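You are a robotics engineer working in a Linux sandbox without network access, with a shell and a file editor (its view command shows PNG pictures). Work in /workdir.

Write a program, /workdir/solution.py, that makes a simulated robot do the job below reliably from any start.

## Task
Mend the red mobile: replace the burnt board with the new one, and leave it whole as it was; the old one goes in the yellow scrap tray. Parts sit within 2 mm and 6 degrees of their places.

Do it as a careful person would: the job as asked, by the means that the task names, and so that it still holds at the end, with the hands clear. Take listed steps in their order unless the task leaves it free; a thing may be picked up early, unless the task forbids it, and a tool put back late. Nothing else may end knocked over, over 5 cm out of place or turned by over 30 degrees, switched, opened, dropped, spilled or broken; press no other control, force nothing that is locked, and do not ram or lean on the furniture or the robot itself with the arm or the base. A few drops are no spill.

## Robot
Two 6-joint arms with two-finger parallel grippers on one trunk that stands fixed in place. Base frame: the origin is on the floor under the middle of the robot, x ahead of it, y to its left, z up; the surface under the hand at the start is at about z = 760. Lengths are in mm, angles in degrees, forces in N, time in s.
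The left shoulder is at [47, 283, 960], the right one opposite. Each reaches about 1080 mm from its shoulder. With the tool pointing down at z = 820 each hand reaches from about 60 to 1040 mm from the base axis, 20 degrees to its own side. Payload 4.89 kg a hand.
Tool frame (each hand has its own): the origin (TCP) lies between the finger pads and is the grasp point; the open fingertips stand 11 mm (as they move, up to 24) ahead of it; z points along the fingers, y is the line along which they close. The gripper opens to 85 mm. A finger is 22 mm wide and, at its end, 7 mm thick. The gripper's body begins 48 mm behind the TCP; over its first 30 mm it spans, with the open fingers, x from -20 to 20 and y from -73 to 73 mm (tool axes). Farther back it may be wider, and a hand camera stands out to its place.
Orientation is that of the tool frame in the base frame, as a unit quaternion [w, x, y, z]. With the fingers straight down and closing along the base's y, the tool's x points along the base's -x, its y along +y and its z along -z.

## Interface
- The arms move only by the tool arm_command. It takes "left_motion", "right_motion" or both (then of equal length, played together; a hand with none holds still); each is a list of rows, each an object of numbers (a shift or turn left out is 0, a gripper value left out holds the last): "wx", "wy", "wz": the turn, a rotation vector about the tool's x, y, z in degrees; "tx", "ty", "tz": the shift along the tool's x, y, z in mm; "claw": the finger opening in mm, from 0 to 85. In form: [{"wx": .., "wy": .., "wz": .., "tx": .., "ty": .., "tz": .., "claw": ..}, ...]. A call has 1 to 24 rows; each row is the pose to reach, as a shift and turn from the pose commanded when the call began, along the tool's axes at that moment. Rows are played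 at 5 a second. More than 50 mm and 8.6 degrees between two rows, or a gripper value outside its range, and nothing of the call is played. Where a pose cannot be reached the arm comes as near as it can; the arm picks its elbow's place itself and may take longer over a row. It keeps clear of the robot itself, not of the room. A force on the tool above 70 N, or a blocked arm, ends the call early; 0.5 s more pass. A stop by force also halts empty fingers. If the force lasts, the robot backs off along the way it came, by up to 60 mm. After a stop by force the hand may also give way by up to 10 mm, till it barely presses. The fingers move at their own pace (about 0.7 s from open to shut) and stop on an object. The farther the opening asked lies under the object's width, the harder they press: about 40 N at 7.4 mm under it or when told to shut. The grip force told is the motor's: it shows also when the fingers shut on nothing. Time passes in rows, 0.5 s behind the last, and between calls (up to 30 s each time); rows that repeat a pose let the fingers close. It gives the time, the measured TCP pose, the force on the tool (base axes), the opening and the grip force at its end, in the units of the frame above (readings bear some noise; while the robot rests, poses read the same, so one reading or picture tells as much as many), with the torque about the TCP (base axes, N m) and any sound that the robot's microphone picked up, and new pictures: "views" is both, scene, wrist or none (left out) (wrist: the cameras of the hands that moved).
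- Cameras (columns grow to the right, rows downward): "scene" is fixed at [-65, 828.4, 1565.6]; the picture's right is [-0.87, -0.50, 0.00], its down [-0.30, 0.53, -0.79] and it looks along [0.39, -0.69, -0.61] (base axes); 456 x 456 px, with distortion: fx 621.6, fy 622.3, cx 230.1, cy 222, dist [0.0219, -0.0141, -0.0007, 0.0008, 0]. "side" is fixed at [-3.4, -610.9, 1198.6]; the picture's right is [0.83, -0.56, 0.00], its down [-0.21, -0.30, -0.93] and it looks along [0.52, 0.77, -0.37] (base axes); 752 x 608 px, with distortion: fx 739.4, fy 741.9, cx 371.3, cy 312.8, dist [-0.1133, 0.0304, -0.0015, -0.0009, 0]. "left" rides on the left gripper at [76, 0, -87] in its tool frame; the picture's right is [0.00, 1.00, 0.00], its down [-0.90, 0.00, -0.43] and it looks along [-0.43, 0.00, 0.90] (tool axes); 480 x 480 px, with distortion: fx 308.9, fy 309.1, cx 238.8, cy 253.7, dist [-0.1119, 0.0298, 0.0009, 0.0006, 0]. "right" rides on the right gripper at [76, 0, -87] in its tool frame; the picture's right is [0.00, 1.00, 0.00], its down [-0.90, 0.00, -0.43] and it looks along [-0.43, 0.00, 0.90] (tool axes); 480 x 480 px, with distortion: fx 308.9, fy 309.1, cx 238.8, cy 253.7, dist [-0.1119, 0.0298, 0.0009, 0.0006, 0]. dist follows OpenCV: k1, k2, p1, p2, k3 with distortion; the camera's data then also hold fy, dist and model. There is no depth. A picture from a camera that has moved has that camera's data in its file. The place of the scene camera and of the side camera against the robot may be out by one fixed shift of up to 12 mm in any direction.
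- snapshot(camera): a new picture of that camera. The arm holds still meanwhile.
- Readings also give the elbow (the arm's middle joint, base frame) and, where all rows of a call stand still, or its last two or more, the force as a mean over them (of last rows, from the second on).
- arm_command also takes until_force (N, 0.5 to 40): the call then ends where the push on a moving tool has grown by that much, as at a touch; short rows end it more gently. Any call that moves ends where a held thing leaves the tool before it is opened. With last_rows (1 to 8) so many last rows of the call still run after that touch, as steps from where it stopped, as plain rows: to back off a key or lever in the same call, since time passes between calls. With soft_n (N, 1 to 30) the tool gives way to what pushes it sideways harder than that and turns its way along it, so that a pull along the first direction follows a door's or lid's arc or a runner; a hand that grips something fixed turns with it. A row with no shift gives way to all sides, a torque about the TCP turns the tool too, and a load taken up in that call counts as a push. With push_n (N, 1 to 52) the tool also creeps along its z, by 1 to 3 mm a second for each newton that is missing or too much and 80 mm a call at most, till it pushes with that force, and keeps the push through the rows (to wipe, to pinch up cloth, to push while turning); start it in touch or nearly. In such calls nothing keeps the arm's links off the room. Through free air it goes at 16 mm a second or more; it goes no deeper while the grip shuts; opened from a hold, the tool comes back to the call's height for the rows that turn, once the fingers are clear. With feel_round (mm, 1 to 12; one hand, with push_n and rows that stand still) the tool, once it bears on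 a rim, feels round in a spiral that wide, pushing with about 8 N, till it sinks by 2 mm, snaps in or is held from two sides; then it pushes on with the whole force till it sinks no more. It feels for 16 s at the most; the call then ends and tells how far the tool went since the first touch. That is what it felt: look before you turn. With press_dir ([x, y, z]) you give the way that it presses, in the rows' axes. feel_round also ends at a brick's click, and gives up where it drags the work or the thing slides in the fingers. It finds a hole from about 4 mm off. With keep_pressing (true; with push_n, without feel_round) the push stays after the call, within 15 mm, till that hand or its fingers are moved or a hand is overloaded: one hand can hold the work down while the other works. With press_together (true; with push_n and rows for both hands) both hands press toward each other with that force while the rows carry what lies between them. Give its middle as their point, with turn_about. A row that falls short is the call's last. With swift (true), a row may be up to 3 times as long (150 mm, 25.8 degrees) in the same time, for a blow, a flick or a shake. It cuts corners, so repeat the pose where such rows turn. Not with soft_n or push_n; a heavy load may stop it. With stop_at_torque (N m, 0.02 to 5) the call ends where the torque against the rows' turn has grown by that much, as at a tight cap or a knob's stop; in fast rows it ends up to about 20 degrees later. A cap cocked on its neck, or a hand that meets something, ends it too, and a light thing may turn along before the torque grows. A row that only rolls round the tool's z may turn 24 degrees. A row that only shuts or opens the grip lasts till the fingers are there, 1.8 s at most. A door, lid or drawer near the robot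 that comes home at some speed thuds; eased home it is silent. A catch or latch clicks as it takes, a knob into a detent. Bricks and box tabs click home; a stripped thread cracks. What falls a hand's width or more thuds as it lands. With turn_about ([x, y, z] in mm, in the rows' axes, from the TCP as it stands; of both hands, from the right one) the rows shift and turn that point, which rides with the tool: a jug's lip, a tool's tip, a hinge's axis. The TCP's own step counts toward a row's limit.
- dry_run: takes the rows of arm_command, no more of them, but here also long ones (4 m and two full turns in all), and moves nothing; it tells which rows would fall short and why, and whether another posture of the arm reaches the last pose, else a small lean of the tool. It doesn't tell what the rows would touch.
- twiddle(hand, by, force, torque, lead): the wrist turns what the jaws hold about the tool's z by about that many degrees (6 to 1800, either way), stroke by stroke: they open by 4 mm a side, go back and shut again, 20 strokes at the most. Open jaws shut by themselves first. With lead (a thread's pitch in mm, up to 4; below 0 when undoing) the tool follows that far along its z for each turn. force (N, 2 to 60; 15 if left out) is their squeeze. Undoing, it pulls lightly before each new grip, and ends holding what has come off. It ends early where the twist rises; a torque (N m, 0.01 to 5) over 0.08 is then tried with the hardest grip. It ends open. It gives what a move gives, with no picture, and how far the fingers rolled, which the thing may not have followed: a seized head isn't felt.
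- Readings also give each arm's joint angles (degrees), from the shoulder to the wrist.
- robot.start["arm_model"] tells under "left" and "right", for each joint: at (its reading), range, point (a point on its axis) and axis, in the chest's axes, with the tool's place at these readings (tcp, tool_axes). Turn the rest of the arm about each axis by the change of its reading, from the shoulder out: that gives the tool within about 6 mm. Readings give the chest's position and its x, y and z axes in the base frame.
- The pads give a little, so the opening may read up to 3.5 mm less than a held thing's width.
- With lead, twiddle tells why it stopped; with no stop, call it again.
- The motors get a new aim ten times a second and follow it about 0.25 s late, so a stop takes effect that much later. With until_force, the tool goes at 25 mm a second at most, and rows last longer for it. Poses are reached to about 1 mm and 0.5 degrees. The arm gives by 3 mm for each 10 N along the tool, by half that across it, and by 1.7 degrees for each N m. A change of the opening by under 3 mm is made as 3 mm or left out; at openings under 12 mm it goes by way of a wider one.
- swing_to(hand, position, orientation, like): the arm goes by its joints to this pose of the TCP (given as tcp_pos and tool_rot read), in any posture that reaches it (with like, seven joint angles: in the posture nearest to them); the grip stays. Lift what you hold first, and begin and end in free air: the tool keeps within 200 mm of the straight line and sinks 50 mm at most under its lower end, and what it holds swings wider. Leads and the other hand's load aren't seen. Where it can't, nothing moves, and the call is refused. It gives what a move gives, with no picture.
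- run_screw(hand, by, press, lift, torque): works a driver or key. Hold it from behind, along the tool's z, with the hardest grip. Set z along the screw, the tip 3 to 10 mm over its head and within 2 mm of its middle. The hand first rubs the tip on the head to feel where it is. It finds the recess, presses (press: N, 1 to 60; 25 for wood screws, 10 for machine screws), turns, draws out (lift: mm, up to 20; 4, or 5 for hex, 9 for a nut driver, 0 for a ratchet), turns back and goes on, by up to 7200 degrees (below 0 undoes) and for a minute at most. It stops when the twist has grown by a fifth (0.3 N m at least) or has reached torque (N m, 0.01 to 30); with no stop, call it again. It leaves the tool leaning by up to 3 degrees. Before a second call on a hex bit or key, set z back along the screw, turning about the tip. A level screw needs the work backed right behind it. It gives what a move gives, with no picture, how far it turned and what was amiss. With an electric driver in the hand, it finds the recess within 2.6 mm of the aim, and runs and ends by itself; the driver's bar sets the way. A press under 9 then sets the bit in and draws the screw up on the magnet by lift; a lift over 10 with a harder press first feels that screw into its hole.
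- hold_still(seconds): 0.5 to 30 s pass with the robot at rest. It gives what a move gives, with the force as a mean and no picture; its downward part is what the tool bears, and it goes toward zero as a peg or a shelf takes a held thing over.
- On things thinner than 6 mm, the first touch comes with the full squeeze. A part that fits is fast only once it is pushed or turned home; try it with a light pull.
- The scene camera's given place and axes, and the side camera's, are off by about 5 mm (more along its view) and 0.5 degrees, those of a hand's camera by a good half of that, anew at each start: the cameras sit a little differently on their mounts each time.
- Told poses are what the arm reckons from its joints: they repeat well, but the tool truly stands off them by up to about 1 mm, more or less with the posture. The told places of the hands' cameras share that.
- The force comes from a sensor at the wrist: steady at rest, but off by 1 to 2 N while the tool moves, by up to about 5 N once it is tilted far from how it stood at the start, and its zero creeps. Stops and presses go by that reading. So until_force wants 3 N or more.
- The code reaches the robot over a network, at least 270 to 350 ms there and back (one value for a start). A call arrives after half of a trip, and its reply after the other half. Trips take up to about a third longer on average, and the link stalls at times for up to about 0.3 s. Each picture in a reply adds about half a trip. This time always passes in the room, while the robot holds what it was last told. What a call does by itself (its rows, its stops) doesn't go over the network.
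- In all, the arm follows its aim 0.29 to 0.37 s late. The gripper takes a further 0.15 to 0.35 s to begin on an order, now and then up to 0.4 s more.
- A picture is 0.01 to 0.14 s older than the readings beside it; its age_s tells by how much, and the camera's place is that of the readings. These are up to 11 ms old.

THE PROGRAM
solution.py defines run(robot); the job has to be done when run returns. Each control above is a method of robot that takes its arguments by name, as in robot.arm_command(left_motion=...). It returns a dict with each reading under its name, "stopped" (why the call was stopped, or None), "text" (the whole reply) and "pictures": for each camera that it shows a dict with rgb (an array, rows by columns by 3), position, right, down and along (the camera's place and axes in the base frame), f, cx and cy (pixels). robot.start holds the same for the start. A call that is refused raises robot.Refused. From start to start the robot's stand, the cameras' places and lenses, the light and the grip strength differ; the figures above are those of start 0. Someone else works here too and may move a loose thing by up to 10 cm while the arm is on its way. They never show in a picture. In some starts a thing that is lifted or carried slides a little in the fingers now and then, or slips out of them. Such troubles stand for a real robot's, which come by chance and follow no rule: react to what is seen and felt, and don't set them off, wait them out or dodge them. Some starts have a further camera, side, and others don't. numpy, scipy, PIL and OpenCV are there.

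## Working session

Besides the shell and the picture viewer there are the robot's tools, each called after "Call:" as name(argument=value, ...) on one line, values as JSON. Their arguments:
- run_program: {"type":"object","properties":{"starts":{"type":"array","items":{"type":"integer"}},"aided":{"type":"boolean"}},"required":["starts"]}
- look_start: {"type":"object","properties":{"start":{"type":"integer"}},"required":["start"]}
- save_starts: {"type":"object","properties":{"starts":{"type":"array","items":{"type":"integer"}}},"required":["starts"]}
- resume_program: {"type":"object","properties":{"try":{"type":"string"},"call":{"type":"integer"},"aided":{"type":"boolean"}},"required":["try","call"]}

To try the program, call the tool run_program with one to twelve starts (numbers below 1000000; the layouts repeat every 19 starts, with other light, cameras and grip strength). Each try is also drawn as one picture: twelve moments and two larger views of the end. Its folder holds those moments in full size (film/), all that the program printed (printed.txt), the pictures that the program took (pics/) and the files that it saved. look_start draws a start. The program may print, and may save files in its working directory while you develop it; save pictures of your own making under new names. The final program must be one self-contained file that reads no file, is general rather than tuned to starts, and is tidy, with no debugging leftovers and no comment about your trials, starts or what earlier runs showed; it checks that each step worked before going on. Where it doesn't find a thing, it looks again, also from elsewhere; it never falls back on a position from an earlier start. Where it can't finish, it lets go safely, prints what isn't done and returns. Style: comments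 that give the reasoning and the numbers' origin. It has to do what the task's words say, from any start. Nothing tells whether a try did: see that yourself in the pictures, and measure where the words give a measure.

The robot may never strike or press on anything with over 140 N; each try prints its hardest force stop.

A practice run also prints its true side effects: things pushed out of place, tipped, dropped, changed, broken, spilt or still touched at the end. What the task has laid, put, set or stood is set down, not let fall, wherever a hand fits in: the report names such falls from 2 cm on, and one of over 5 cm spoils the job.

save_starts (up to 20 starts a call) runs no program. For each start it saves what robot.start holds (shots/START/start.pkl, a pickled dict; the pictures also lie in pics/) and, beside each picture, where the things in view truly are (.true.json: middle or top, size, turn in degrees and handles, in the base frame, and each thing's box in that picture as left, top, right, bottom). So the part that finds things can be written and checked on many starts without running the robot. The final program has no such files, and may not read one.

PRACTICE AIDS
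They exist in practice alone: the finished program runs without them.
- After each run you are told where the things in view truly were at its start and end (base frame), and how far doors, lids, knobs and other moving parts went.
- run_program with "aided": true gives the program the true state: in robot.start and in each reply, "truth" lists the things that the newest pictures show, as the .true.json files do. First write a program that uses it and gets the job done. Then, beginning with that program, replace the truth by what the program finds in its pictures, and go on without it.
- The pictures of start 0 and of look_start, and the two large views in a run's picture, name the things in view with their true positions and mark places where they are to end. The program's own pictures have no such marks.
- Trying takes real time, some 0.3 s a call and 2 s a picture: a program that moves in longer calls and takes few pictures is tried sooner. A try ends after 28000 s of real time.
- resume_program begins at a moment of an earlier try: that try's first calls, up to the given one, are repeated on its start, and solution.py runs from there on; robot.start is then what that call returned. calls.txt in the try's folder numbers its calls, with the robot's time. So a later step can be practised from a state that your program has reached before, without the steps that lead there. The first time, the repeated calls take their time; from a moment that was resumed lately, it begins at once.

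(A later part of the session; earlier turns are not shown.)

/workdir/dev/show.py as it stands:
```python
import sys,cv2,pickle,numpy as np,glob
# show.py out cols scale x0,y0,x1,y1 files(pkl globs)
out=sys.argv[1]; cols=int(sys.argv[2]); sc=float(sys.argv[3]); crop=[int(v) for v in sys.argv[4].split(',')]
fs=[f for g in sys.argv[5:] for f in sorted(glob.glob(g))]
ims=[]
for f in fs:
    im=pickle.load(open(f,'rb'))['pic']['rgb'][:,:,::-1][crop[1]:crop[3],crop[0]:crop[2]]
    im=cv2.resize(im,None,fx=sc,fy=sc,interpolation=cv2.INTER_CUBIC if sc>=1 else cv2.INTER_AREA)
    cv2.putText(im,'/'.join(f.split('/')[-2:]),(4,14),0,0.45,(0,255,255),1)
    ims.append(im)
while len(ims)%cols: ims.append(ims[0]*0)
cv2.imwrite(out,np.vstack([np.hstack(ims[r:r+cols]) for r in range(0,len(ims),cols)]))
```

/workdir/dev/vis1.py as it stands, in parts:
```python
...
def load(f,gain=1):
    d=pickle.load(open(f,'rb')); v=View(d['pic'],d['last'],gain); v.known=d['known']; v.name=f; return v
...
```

View /workdir/z.png

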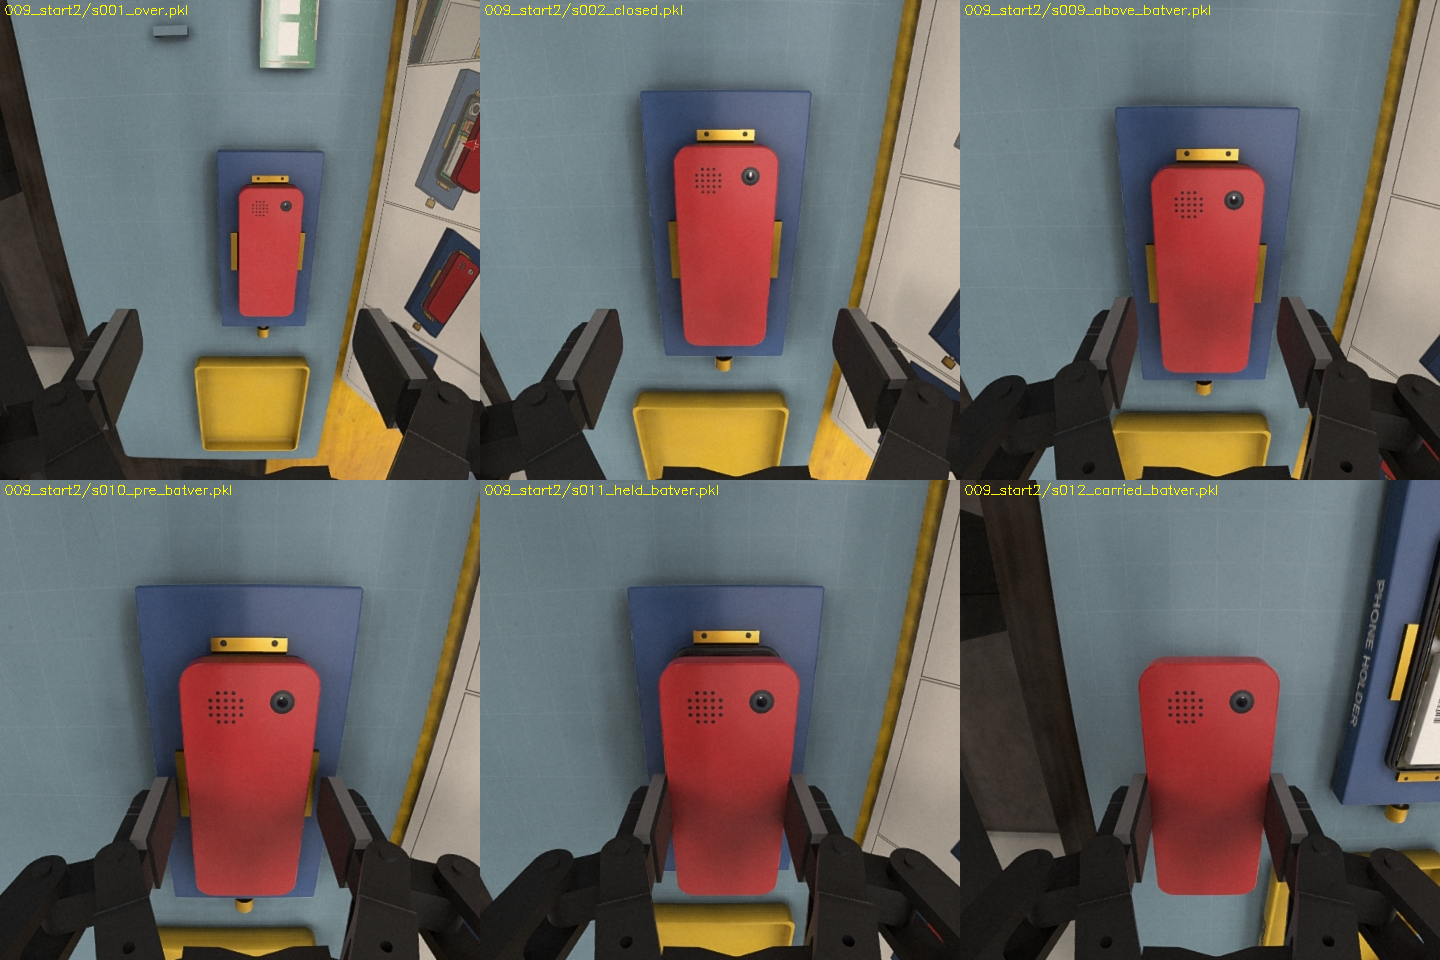

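```bash
cd /workdir; python3 dev/show.py z.png 4 1 0,0,480,480 'runs/009_start2/s015*.pkl' 'runs/009_start2/s021*.pkl' 'runs/009_start2/s027*.pkl' 'runs/009_start2/s035*.pkl' 'runs/009_start2/s037*.pkl' 'runs/009_start2/s041*.pkl' 'runs/009_start2/s053*.pkl' 'runs/009_start2/s056*.pkl' 'runs/009_start2/s057*.pkl' 'runs/009_start2/s067*.pkl' 'runs/009_start2/s075*.pkl' 'runs/009_start2/s078*.pkl'
```

```text
(no output)
```

View /workdir/z.png

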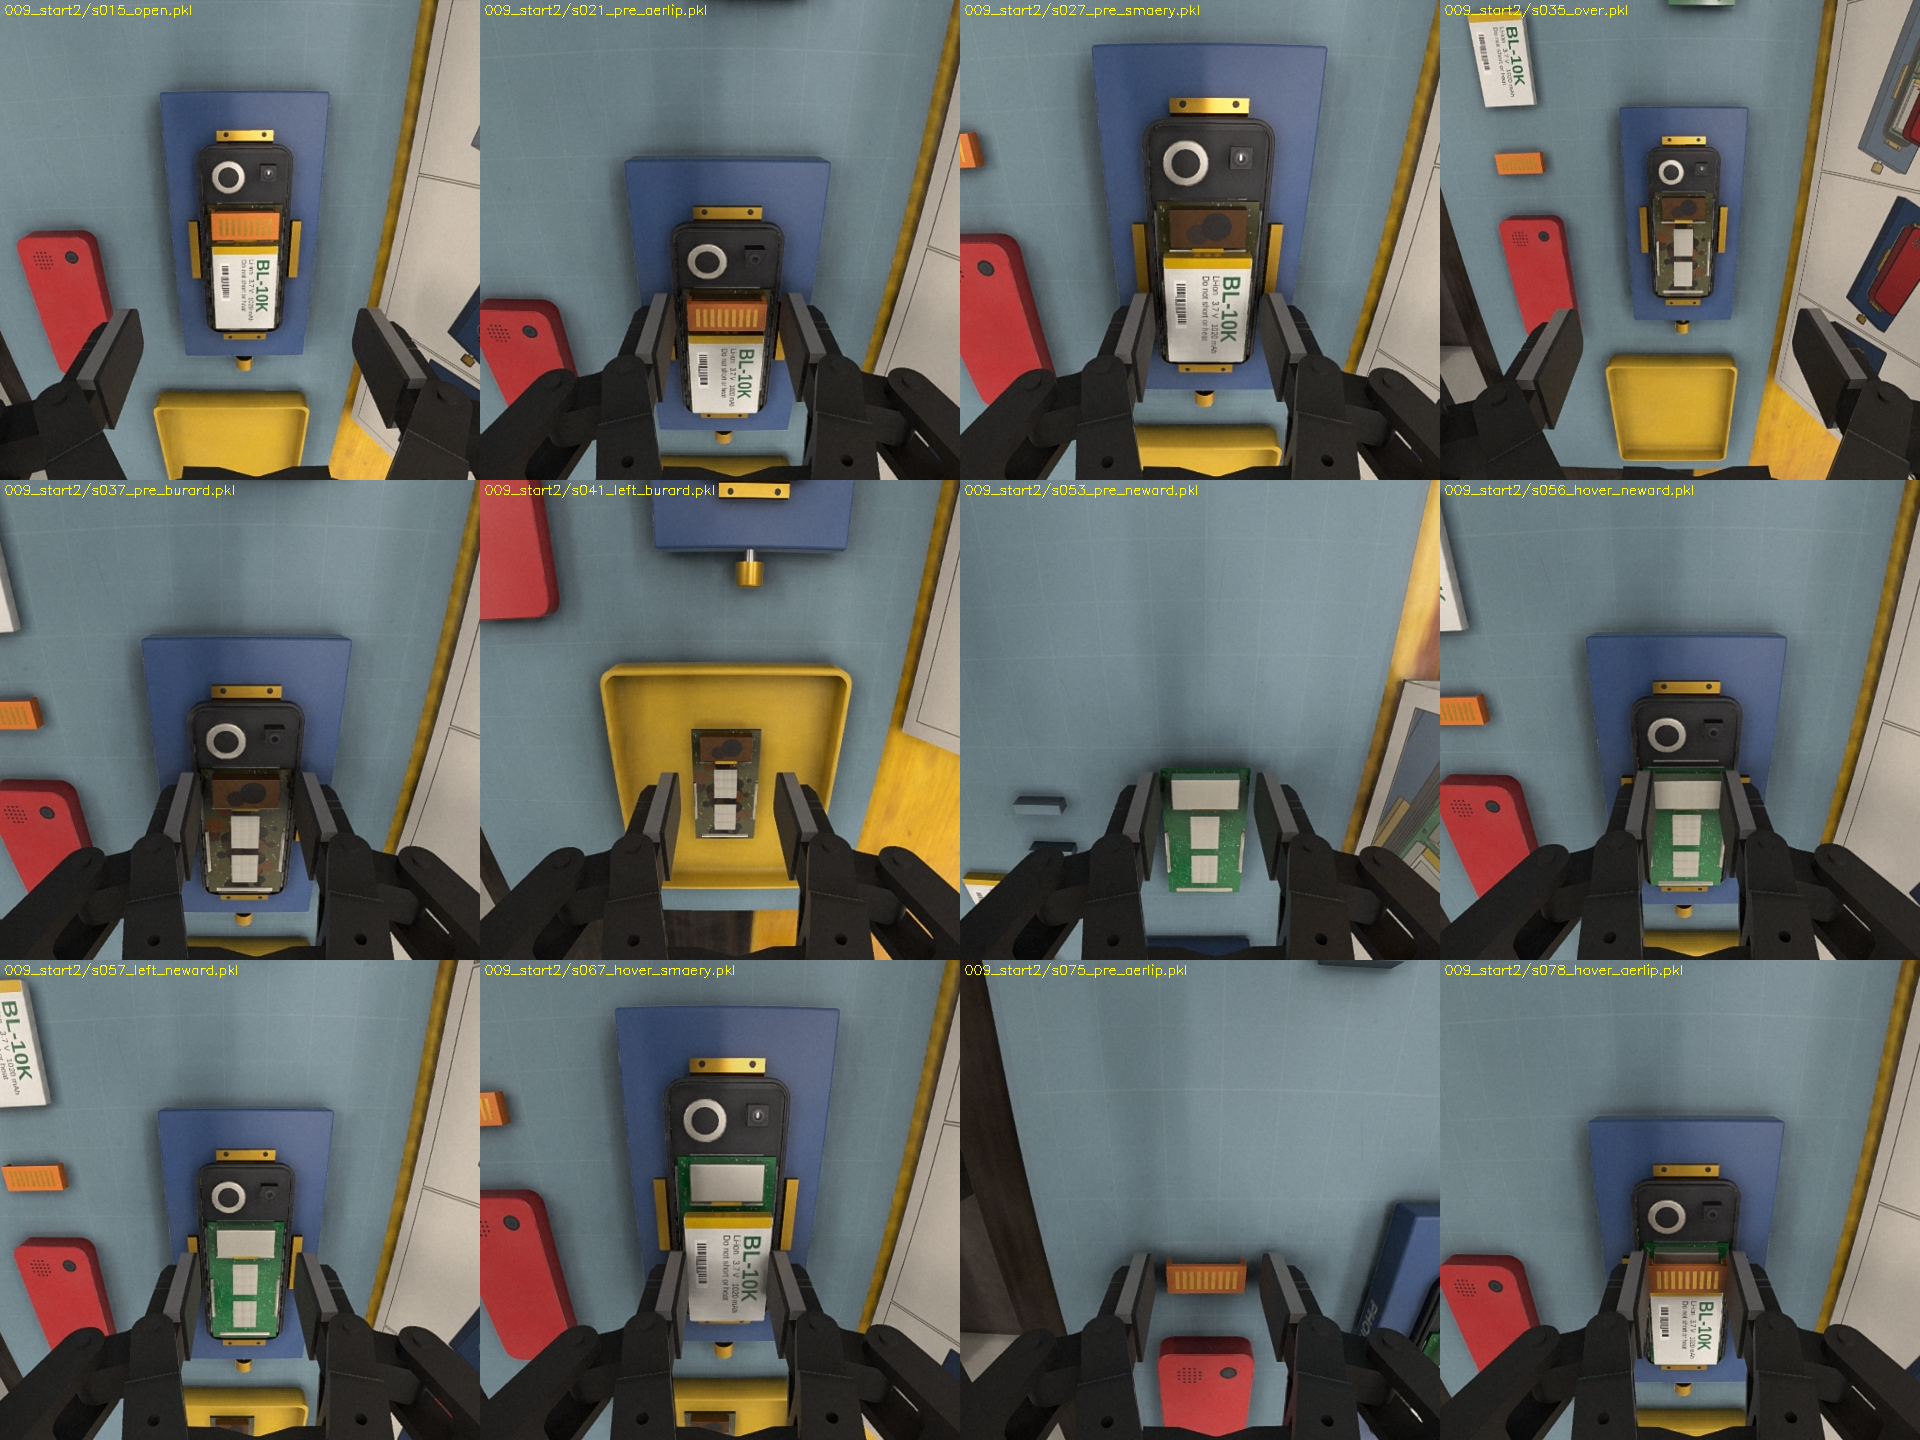

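```bash
cd /workdir; cat dev/col.py; sed -n 1,60p runs/009_start3/printed.txt | cut -c1-200; python3 -c "
import pickle
d=pickle.load(open('runs/009_start3/s001_over.pkl','rb'))
print({k:v for k,v in d['pic'].items() if k!='rgb'}); print(d['last']['text']); print(d['known'])"
```

```text
import sys; sys.path.insert(0,'dev')
from vis1 import *
rng=np.random.default_rng(0)
def pts(x0,x1,y0,y1,z): return np.c_[rng.uniform(x0,x1,200),rng.uniform(y0,y1,200),np.full(200,z)]
S={'cover':('battery cover',pts(-20,20,-50,30,11.4),('closed','cover')),'clip':('aerial clip',pts(-15,15,-6,6,6),('open','clip')),
'batt':('small battery',pts(-15,15,-25,20,5.7),('open','batt')),'band':('small battery',pts(-15,15,23,25.5,5.7),('open','batt')),
'pcb':('new board',np.r_[pts(8,16,-30,15,2),pts(-16,-8,-30,15,2)],('newb',)),'shield':('new board',pts(-5,5,-29,-13,2.4),('newb',)),'block':('new board',pts(-12,12,25,36,7.6),('newb',)),
'bpcb':('burnt board',np.r_[pts(8,16,-30,15,2),pts(-16,-8,-30,15,2)],('burnt',)),'bshield':('burnt board',pts(-5,5,-29,-13,2.4),('burnt',)),'bblock':('burnt board',pts(-12,12,25,36,7.6),('burnt',)),
'holder':('keypad shell',np.r_[pts(32,38,-75,75,0),pts(-38,-32,-75,75,0)],('closed','open')),'brass':('keypad shell',np.r_[pts(26,29,-15,15,3),pts(-29,-26,-15,15,3)],('open',)),
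'shell':('keypad shell',pts(2,18,28,36,4),('open',)),'tray':('scrap tray',pts(-45,45,-60,60,4),('over',)),'mat':('keypad shell',pts(-170,-60,-150,150,-16),('over','closed'))}
out={}
for s in (2,3,6,12):
    B=pickle.load(open('dev/ba_%s.pkl'%('2,3' if s in(2,3) else s),'rb'))
    vs=[load(f) for f in sorted(glob.glob(f'runs/009_start{s}/s*.pkl'))]
    ref=None
    for nm in ['mat']+list(S):
        ob,P,tags=S[nm]; C=[]
        for v in (vs if ref is not None else vs[:1]):
            if v.name.split('_',2)[2][:-4] not in tags or ob not in v.known or (s==12 and 's06' in v.name) or (s==12 and 's05' in v.name and nm in('batt','band')): continue
            v.T=v.told@step(B['mount'][s]); t=v.known[ob]
            W=P+[*t['centre'][:2],t['foot_top_z'][0]]; uv=v.project(W)
            ok=(uv>4).all(1)&(uv<475).all(1)
            for Bx in finger_boxes(v): ok&=~hidden(v.T[:3,3],W,*Bx)
            if ok.any(): C.append(v.sample(uv[ok][:,None])[:,0])
        C=np.maximum(np.concatenate(C),0.01)
        if ref is None: ref=np.median(C,0); print(s,'mat',(ref/128*2.2)**(1/2.2)*128); continue
        C=(C/ref*(np.array([110,130,138])/128)**2.2)**(1/2.2)*128
        out.setdefault(nm,[]).append((s,C))
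for nm,L in out.items():
    for s,C in L:
        sm=C.sum(1); r=C[:,0]/sm; g=C[:,1]/sm
        print('%-8s %2d'%(nm,s),'rgb',np.median(C,0).round(),'r',np.percentile(r,[10,50,90]),'g',np.percentile(g,[10,50,90]),'l',np.percentile(sm/378,[5,50,95]))
       truth new board [415.0, 165.0, 777.0] -90.0 0 [773.0, 780.0]
       truth keypad shell [405.0, -10.0, 787.0] -90.0 0 [782.0, 791.0]
       truth battery cover [405.0, -10.0, 792.0] -90.0 0 [786.0, 798.0]
       truth leaflet [595.0, 30.0, 893.0] -90.0 0 [760.0, 1025.0]
       truth scrap tray [395.0, -215.0, 775.0] -90.0 0 [766.0, 784.0]
       truth phone holder [405.0, -17.0, 775.0] -90.0 0 [766.0, 785.0]
!!       t=39.9 [404.9, -9.9, 810.5] [ -0.2   0.  -89.9] F [-0.3, 0.7, 0.3] op 46.7 g 30.1  {'heard': 'pop'}
    None
grip     t=39.9 [404.9, -9.9, 810.5] [ -0.2   0.  -89.9] F [-0.3, 0.7, 0.3] op 46.7 g 30.1  {'heard': 'pop'}
pulled   t=42.1 [405.1, -10.0, 818.5] [ -0.2   0.  -89.9] F [-0.6, 0.3, -0.3] op 46.7 g 29.9  
lifted   t=43.5 [404.8, -10.0, 829.1] [ -0.2   0.  -89.9] F [-0.3, 0.5, -0.1] op 46.7 g 30.5  
       truth battery cover [405.0, -10.0, 811.0] -90.0 0 [805.0, 816.0]
carried  t=46.7 [290.3, -59.4, 829.1] [ -0.2   0.  -89.9] F [0.0, 0.7, 0.1] op 46.7 g 30.4  
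       truth small battery [405.0, -30.0, 791.0] -90.0 0 [788.0, 794.0]
       truth aerial clip [405.0, 8.0, 793.0] -90.0 0 [790.0, 796.0]
       truth battery cover [290.0, -60.0, 811.0] -90.0 0 [805.0, 816.0]
       truth burnt board [405.0, -22.0, 790.0] -90.0 0 [786.0, 794.0]
       truth battery cover [291.0, -60.0, 778.0] -90.0 0 [772.0, 783.0]
hover    t=49.0 [290.5, -59.7, 796.2] [ -0.2   0.  -89.9] F [-0.2, -0.1, 0.1] op 46.7 g 30.0  
touch    t=52.5 [290.5, -59.7, 790.1] [ -0.2   0.  -89.9] F [0.0, 0.6, 1.8] op 46.7 g 29.7 stopped in row 11 (left hand): the force on the tool changed by as much as was asked; the commanded pose now 
       truth battery cover [291.0, -60.0, 772.0] -90.0 0 [766.0, 777.0]
!!       t=82.4 [405.6, 10.2, 814.6] [  0.   0. -90.] F [-1.0, 0.4, 0.8] op 32.7 g 18.2  {'heard': 'pop'}
    None
grip     t=82.4 [405.6, 10.2, 814.6] [  0.   0. -90.] F [-1.0, 0.4, 0.8] op 32.7 g 18.2  {'heard': 'pop'}
pulled   t=84.6 [405.5, 10.4, 823.2] [  0.   0. -90.] F [-0.1, 0.8, 0.0] op 32.7 g 18.0  
lifted   t=85.8 [405.2, 10.1, 829.9] [  0.   0. -90.] F [-0.5, 0.7, 0.1] op 32.7 g 18.8  
       truth aerial clip [405.0, 8.0, 808.0] -90.0 1 [805.0, 812.0]
carried  t=88.5 [290.5, 37.0, 830.0] [  0.   0. -90.] F [-0.4, 0.8, -0.3] op 32.7 g 17.9  
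       truth aerial clip [291.0, 35.0, 808.0] -90.0 1 [805.0, 812.0]
       truth aerial clip [291.0, 35.0, 775.0] -90.0 1 [772.0, 778.0]
hover    t=91.1 [290.7, 37.4, 797.0] [  0.   0. -90.] F [-0.3, 0.4, 0.7] op 32.7 g 17.7  
touch    t=94.7 [290.7, 37.3, 791.1] [  0.   0. -90.] F [-0.4, 0.7, 1.1] op 32.7 g 17.5 stopped in row 11 (left hand): the force on the tool changed by as much as was asked; the commanded pose now l 
       truth aerial clip [291.0, 35.0, 769.0] -90.0 0 [766.0, 772.0]
grip     t=106.3 [405.4, -29.4, 813.4] [ -0.2   0.  -90. ] F [-0.5, 1.0, 0.5] op 33.8 g 15.5  
pulled   t=108.5 [405.2, -29.4, 821.3] [  0.   0. -90.] F [-0.5, 0.5, -0.2] op 33.8 g 15.2  
lifted   t=109.8 [405.3, -29.2, 830.1] [  0.   0. -90.] F [-0.5, 0.3, -1.1] op 33.8 g 14.7  
       truth small battery [406.0, -30.0, 808.0] -90.0 0 [805.0, 811.0]
carried  t=113.1 [290.4, 100.4, 829.8] [  0.   0. -90.] F [0.1, 0.4, -0.4] op 33.8 g 14.7  
       truth small battery [291.0, 100.0, 807.0] -90.0 0 [804.0, 810.0]
       truth small battery [291.0, 100.0, 774.0] -90.0 0 [771.0, 777.0]
hover    t=115.5 [290.5, 100.5, 796.9] [  0.   0. -90.] F [-0.3, 0.7, 0.0] op 33.8 g 15.0  
touch    t=118.9 [290.5, 100.2, 791.6] [ -0.1  -0.1 -90. ] F [0.0, 0.6, 1.7] op 33.8 g 15.2 stopped in row 10 (left hand): the force on the tool changed by as much as was asked; the commanded pose now
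       truth small battery [291.0, 100.0, 769.0] -90.0 0 [766.0, 772.0]
grip     t=142.8 [405.0, 8.7, 813.3] [ -0.2   0.  -89.8] F [-0.6, 0.6, 0.5] op 28.1 g 15.1  
pulled   t=145.0 [405.2, 9.0, 820.7] [ -0.2   0.  -89.8] F [-1.1, 0.6, -0.2] op 28.1 g 14.8  
lifted   t=146.5 [405.2, 8.7, 832.2] [ -0.2  -0.1 -89.8] F [-0.4, 0.6, -0.9] op 28.1 g 15.4  
       truth burnt board [405.0, -22.0, 809.0] -90.0 0 [805.0, 813.0]
carried  t=150.1 [395.0, -183.9, 831.7] [  0.2  -0.1 -89.8] F [-0.6, 1.0, -0.1] op 28.1 g 15.2  
       truth burnt board [395.0, -215.0, 808.0] -90.0 0 [804.0, 812.0]
       truth burnt board [396.0, -215.0, 780.0] -90.0 0 [776.0, 784.0]
hover    t=152.3 [395.4, -184.1, 803.0] [  0.2  -0.1 -89.8] F [-0.2, 0.6, 0.6] op 28.1 g 15.4  
touch    t=155.7 [395.3, -184.0, 797.3] [  0.1  -0.1 -89.8] F [-0.1, 0.6, 1.0] op 28.1 g 15.3 stopped in row 10 (left hand): the force on the tool changed by as much as was asked; the commanded pose n
       truth burnt board [395.0, -215.0, 774.0] -90.0 0 [770.0, 777.0]
grip     t=201.8 [415.5, 196.0, 799.7] [  0.1   0.1 -90.2] F [-0.7, 1.0, 0.3] op 28.5 g 17.7  
pulled   t=204.0 [415.8, 195.8, 807.7] [  0.1   0.1 -90.2] F [-0.9, 0.9, -0.6] op 28.5 g 18.0  
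lifted   t=205.7 [415.3, 196.1, 831.7] [  0.1   0.1 -90.2] F [-0.5, 0.9, -0.5] op 28.5 g 17.7  
       truth new board [415.0, 165.0, 809.0] -92.0 1 [805.0, 814.0]
carried  t=209.2 [406.0, 8.8, 831.6] [  0.1   0.1 -90.2] F [-0.4, 1.5, -0.2] op 28.1 g 17.7  
       truth new board [406.0, -22.0, 806.0] -90.0 3 [800.0, 812.0]
       truth new board [406.0, -22.0, 793.0] -90.0 3 [787.0, 800.0]
{'position': array([ 386. ,   96. , 1016.9]), 'right': array([ 1.0e+00, -1.7e-03,  1.0e-04]), 'down': array([-0.0015, -0.9032,  0.4293]), 'along': array([-6.000e-04, -4.293e-01, -9.032e-01]), 'f': 308.9, 'cx': 238.8, 'cy': 253.7, 'fy': 309.1, 'dist': array([-0.1119,  0.0298,  0.0009,  0.0006,  0.    ]), 'model': 'radial', 'age_s': 0.019}
time_s: 10.8
left_tcp_pos: [385.4, 20.1, 930.0]
left_tool_rot: [-0.001, 0.708, 0.707, 0.001]
left_force: [-0.3, 0.3, 0.2]
left_ft_torque: [-0.06, -0.05, 0.02]
left_opening: 85.1
left_gripper_force: 0.0
left_joint angles: [35.8, 8.9, 0.0, 113.1, 121.9, 90.1, -54.3]
left_elbow: [108.9, 376.0, 1379.8]
right_tcp_pos: [404.8, -600.5, 1099.9]
right_tool_rot: [0.0, 0.0, 1.0, 0.0]
right_force: [0.2, 0.6, 0.2]
right_ft_torque: [-0.09, 0.04, -0.01]
right_opening: 85.1
right_gripper_force: 0.0
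right_joint angles: [-47.8, -17.2, 0.0, 110.8, 93.5, 90.0, -47.8]
right_elbow: [-20.1, -322.0, 1366.0]
left joints allow a turn about the tool's z of: [120.0, -230.0]
chest position: [-0.1, 0.1, 959.8]
chest axes: [[1.0, 0.0, 0.0], [0.0, 1.0, 0.0], [0.0, 0.0, 1.0]]
{'new board': {'name': 'new board', 'centre': [415.0, 165.0, 777.0], 'size': [78.0, 38.0, 8.0], 'yaw': -90.0, 'tilt': 0, 'foot_top_z': [773.0, 780.0]}, 'keypad shell': {'name': 'keypad shell', 'centre': [405.0, -10.0, 787.0], 'size': [112.0, 47.0, 9.0], 'yaw': -90.0, 'tilt': 0, 'foot_top_z': [782.0, 791.0]}, 'battery cover': {'name': 'battery cover', 'centre': [405.0, -10.0, 792.0], 'size': [112.0, 47.0, 11.0], 'yaw': -90.0, 'tilt': 0, 'foot_top_z': [786.0, 798.0]}, 'leaflet': {'name': 'leaflet', 'centre': [595.0, 30.0, 893.0], 'size': [420.0, 193.0, 265.0], 'yaw': -90.0, 'tilt': 0, 'foot_top_z': [760.0, 1025.0]}, 'scrap tray': {'name': 'scrap tray', 'centre': [395.0, -215.0, 775.0], 'size': [150.0, 120.0, 18.0], 'yaw': -90.0, 'tilt': 0, 'foot_top_z': [766.0, 784.0]}, 'phone holder': {'name': 'phone holder', 'centre': [405.0, -17.0, 775.0], 'size': [175.0, 80.0, 19.0], 'yaw': -90.0, 'tilt': 0, 'foot_top_z': [766.0, 785.0]}}
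```

```bash
cd /workdir; head -30 runs/009_start3/calls.txt | cut -c1-260; ls runs/009_start3/pics | head; ls shots/0 shots/0/pics
```

```text
1 3.9 s arm_command
2 5.1 s arm_command
3 8.6 s arm_command
4 10.8 s arm_command
5 11.1 s snapshot
6 13.1 s arm_command
7 13.4 s snapshot
8 15.6 s arm_command
9 16.0 s snapshot
10 18.6 s arm_command
11 18.9 s snapshot
12 21.7 s arm_command
13 22.0 s snapshot
14 24.6 s arm_command
15 24.9 s snapshot
16 28.7 s arm_command
17 29.1 s snapshot
18 31.1 s arm_command
19 31.4 s snapshot
20 33.0 s arm_command
21 34.8 s arm_command
22 35.1 s snapshot
23 37.1 s arm_command
24 37.5 s snapshot
25 39.9 s arm_command
26 42.1 s arm_command
27 43.5 s arm_command
28 43.9 s snapshot
29 46.7 s arm_command
30 47.0 s snapshot
000_left.json
000_left.png
000_right.json
000_right.png
000_scene.json
000_scene.png
000_side.json
000_side.png
007_left.json
007_left.png
shots/0:
pics
start.pkl

shots/0/pics:
000_left.json
000_left.png
000_left.true.json
000_right.json
000_right.png
000_right.true.json
000_scene.json
000_scene.png
000_scene.true.json
000_side.json
000_side.png
000_side.true.json
```

```bash
cd /workdir; grep -rh "commanded pose now" runs/*/printed.txt | awk '{print length($0), $0}' | sort -rn | head -3 | cut -c1-700; grep -h "left the tool" runs/*/printed.txt | head -3 | cut -c1-600; python3 - <<'E'
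import pickle,glob
seen=set()
for f in sorted(glob.glob('runs/*/s*.pkl')):
    d=pickle.load(open(f,'rb'))
    if 'last' in d and d['last'].get('stopped'):
        s=d['last']['stopped'][15:60]
        if s not in seen: seen.add(s); print(f,d['last']['stopped'])
E
cat runs/022_start12/printed.txt | cut -c1-250 | head -30
```

```text
665 put t=330.6 left [453.4, 67.7, 829.5] rv [ 20.6 -12.7 157.8] F [0.4, 0.7, 0.1] T [-0.14, 0.04, -0.04] op 21.6 g 0.1 stop stopped in row 4 (left hand): the force on the tool changed by as much as was asked; the commanded pose now lies on the row's line, as far along as the tool got {'left hand out of reach, approached as far as the arm can': 'row 3 (row 3: joint 6 at its end (1 is at the shoulder); short by 3.0 mm and 1.0 degrees)', "left joints allow a turn about the tool's z of": [350.0, 0.0], 'stopped in row 4 (left hand)': "the force on the tool changed by as much as was asked; the commanded pose now lies on the row's line, as far along as the tool got"}
520 put t=226.8 left [394.8, -135.2, 797.3] rv [  0.2  -0.2 -89.8] F [0.6, 0.9, 0.6] T [-0.11, 0.09, -0.01] op 28.1 g 24.2 stop stopped in row 10 (left hand): the force on the tool changed by as much as was asked; the commanded pose now lies on the row's line, as far along as the tool got {"left joints allow a turn about the tool's z of": [130.0, -210.0], 'stopped in row 10 (left hand)': "the force on the tool changed by as much as was asked; the commanded pose now lies on the row's line, as far along as the tool got"}
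518 touch t=36.5 left [305.3, 60.2, 788.8] rv [  0.    0.  -90.2] F [-0.6, 0.5, 1.7] T [-0.08, -0.09, 0.0] op 38.4 g 0.1 stop stopped in row 10 (left hand): the force on the tool changed by as much as was asked; the commanded pose now lies on the row's line, as far along as the tool got {"left joints allow a turn about the tool's z of": [120.0, -220.0], 'stopped in row 10 (left hand)': "the force on the tool changed by as much as was asked; the commanded pose now lies on the row's line, as far along as the tool got"}
!!       t=145.8 [498.5, -172.2, 832.0] [  0.2   0.3 -90. ] F [-0.5, 0.0, 0.1] op 23.2 g 0.2 stopped in row 7 (left hand): the held thing left the tool; the commanded pose is now the measured one 
    stopped in row 7 (left hand): the held thing left the tool; the commanded pose is now the measured one
carried  t=145.8 [498.5, -172.2, 832.0] [  0.2   0.3 -90. ] F [-0.5, 0.0, 0.1] op 23.2 g 0.2 stopped in row 7 (left hand): the held thing left the tool; the commanded pose is now the measured one 
runs/009_start6/s039_carried_burard.pkl stopped in row 7 (left hand): the held thing left the tool; the commanded pose is now the measured one
       truth new board [405.0, -22.0, 790.0] -90.0 0 [786.0, 794.0]
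       truth small battery [405.0, -30.0, 791.0] -90.0 0 [788.0, 794.0]
       truth keypad shell [405.0, -10.0, 787.0] -90.0 0 [782.0, 791.0]
       truth battery cover [405.0, -10.0, 799.0] -90.0 0 [793.0, 804.0]
       truth burnt board [395.0, -215.0, 774.0] -90.0 0 [770.0, 777.0]
       truth phone holder [405.0, -17.0, 775.0] -90.0 0 [766.0, 785.0]
       truth leaflet [595.0, 30.0, 893.0] -90.0 0 [760.0, 1025.0]
       truth scrap tray [395.0, -215.0, 775.0] -90.0 0 [766.0, 784.0]
start    t=356.6 [405.3, -10.1, 817.0] [  0.   -0.2 -90. ] F [-0.5, 0.0, 0.1] op 46.7 g 29.8  
shut     t=357.8 [405.3, -10.1, 817.1] [  0.   -0.2 -90. ] F [0.2, 0.1, 0.6] op 46.7 g 30.3  
touch    t=362.1 [406.7, -11.3, 811.9] [  0.   -0.2 -90. ] F [-0.2, 0.5, 0.6] op 46.7 g 30.2  
dither   t=367.9 [405.2, -9.2, 811.4] [  0.   -0.2 -90. ] F [0.6, 1.4, 3.3] op 46.7 g 30.9  
push15   t=370.6 [405.5, -9.6, 811.2] [  0.   -0.2 -90. ] F [0.1, 1.0, 13.2] op 46.7 g 30.0  
push24   t=373.2 [405.4, -9.6, 810.1] [  0.   -0.2 -90. ] F [-2.2, 2.5, 22.4] op 46.7 g 30.1  {'heard': 'snap'}
       truth battery cover [405.0, -10.0, 792.0] -90.0 0 [786.0, 798.0]
same     t=375.0 [405.4, -9.6, 810.1] [  0.   -0.2 -90. ] F [-2.0, 2.6, 22.6] op 46.7 g 30.4  
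up       t=377.7 [405.4, -9.6, 810.1] [  0.   -0.2 -90. ] F [1.4, -0.8, 4.7] op 46.7 g 30.7  
touch    t=381.1 [405.4, -9.5, 810.2] [  0.   -0.2 -90. ] F [2.5, -2.4, 0.1] op 46.7 g 30.5  
dither   t=387.0 [405.4, -9.6, 810.2] [  0.   -0.2 -90. ] F [0.4, 1.4, 3.2] op 46.7 g 30.3  
push15   t=389.6 [405.4, -9.5, 810.1] [  0.   -0.2 -90. ] F [-0.3, 1.0, 14.9] op 46.7 g 30.0  
push24   t=392.2 [405.4, -9.6, 810.1] [  0.1  -0.1 -90. ] F [-2.3, 2.9, 25.1] op 46.7 g 30.2  
push30   t=394.9 [405.4, -9.5, 810.0] [  0.1  -0.2 -90. ] F [-2.0, 1.2, 29.2] op 46.7 g 30.3  
push36   t=397.6 [405.3, -9.9, 806.9] [  0.4  -0.2 -90. ] F [-1.2, 3.2, 33.2] op 46.7 g 30.8  
push42   t=400.2 [405.4, -9.9, 806.4] [  0.1  -0.1 -90. ] F [-1.0, 2.5, 41.5] op 46.7 g 30.9  
       truth keypad shell [405.0, -10.0, 786.0] -90.0 0 [782.0, 791.0]
same     t=402.0 [405.4, -9.9, 806.4] [  0.1  -0.1 -90. ] F [-0.7, 2.4, 41.7] op 46.7 g 30.2  
up       t=405.4 [405.3, -9.9, 806.5] [  0.1  -0.1 -90. ] F [4.6, -3.2, 14.0] op 46.7 g 30.2  
touch    t=408.9 [405.3, -10.0, 806.7] [  0.1  -0.1 -90. ] F [4.2, -0.1, 0.6] op 46.7 g 29.7  
dither   t=414.7 [405.3, -10.0, 806.6] [  0.    0.2 -90. ] F [-0.2, 1.7, 4.0] op 46.7 g 29.7  
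push15   t=417.4 [405.3, -10.0, 806.5] [  0.    0.2 -90. ] F [-1.2, 1.0, 12.6] op 46.7 g 30.4  
```

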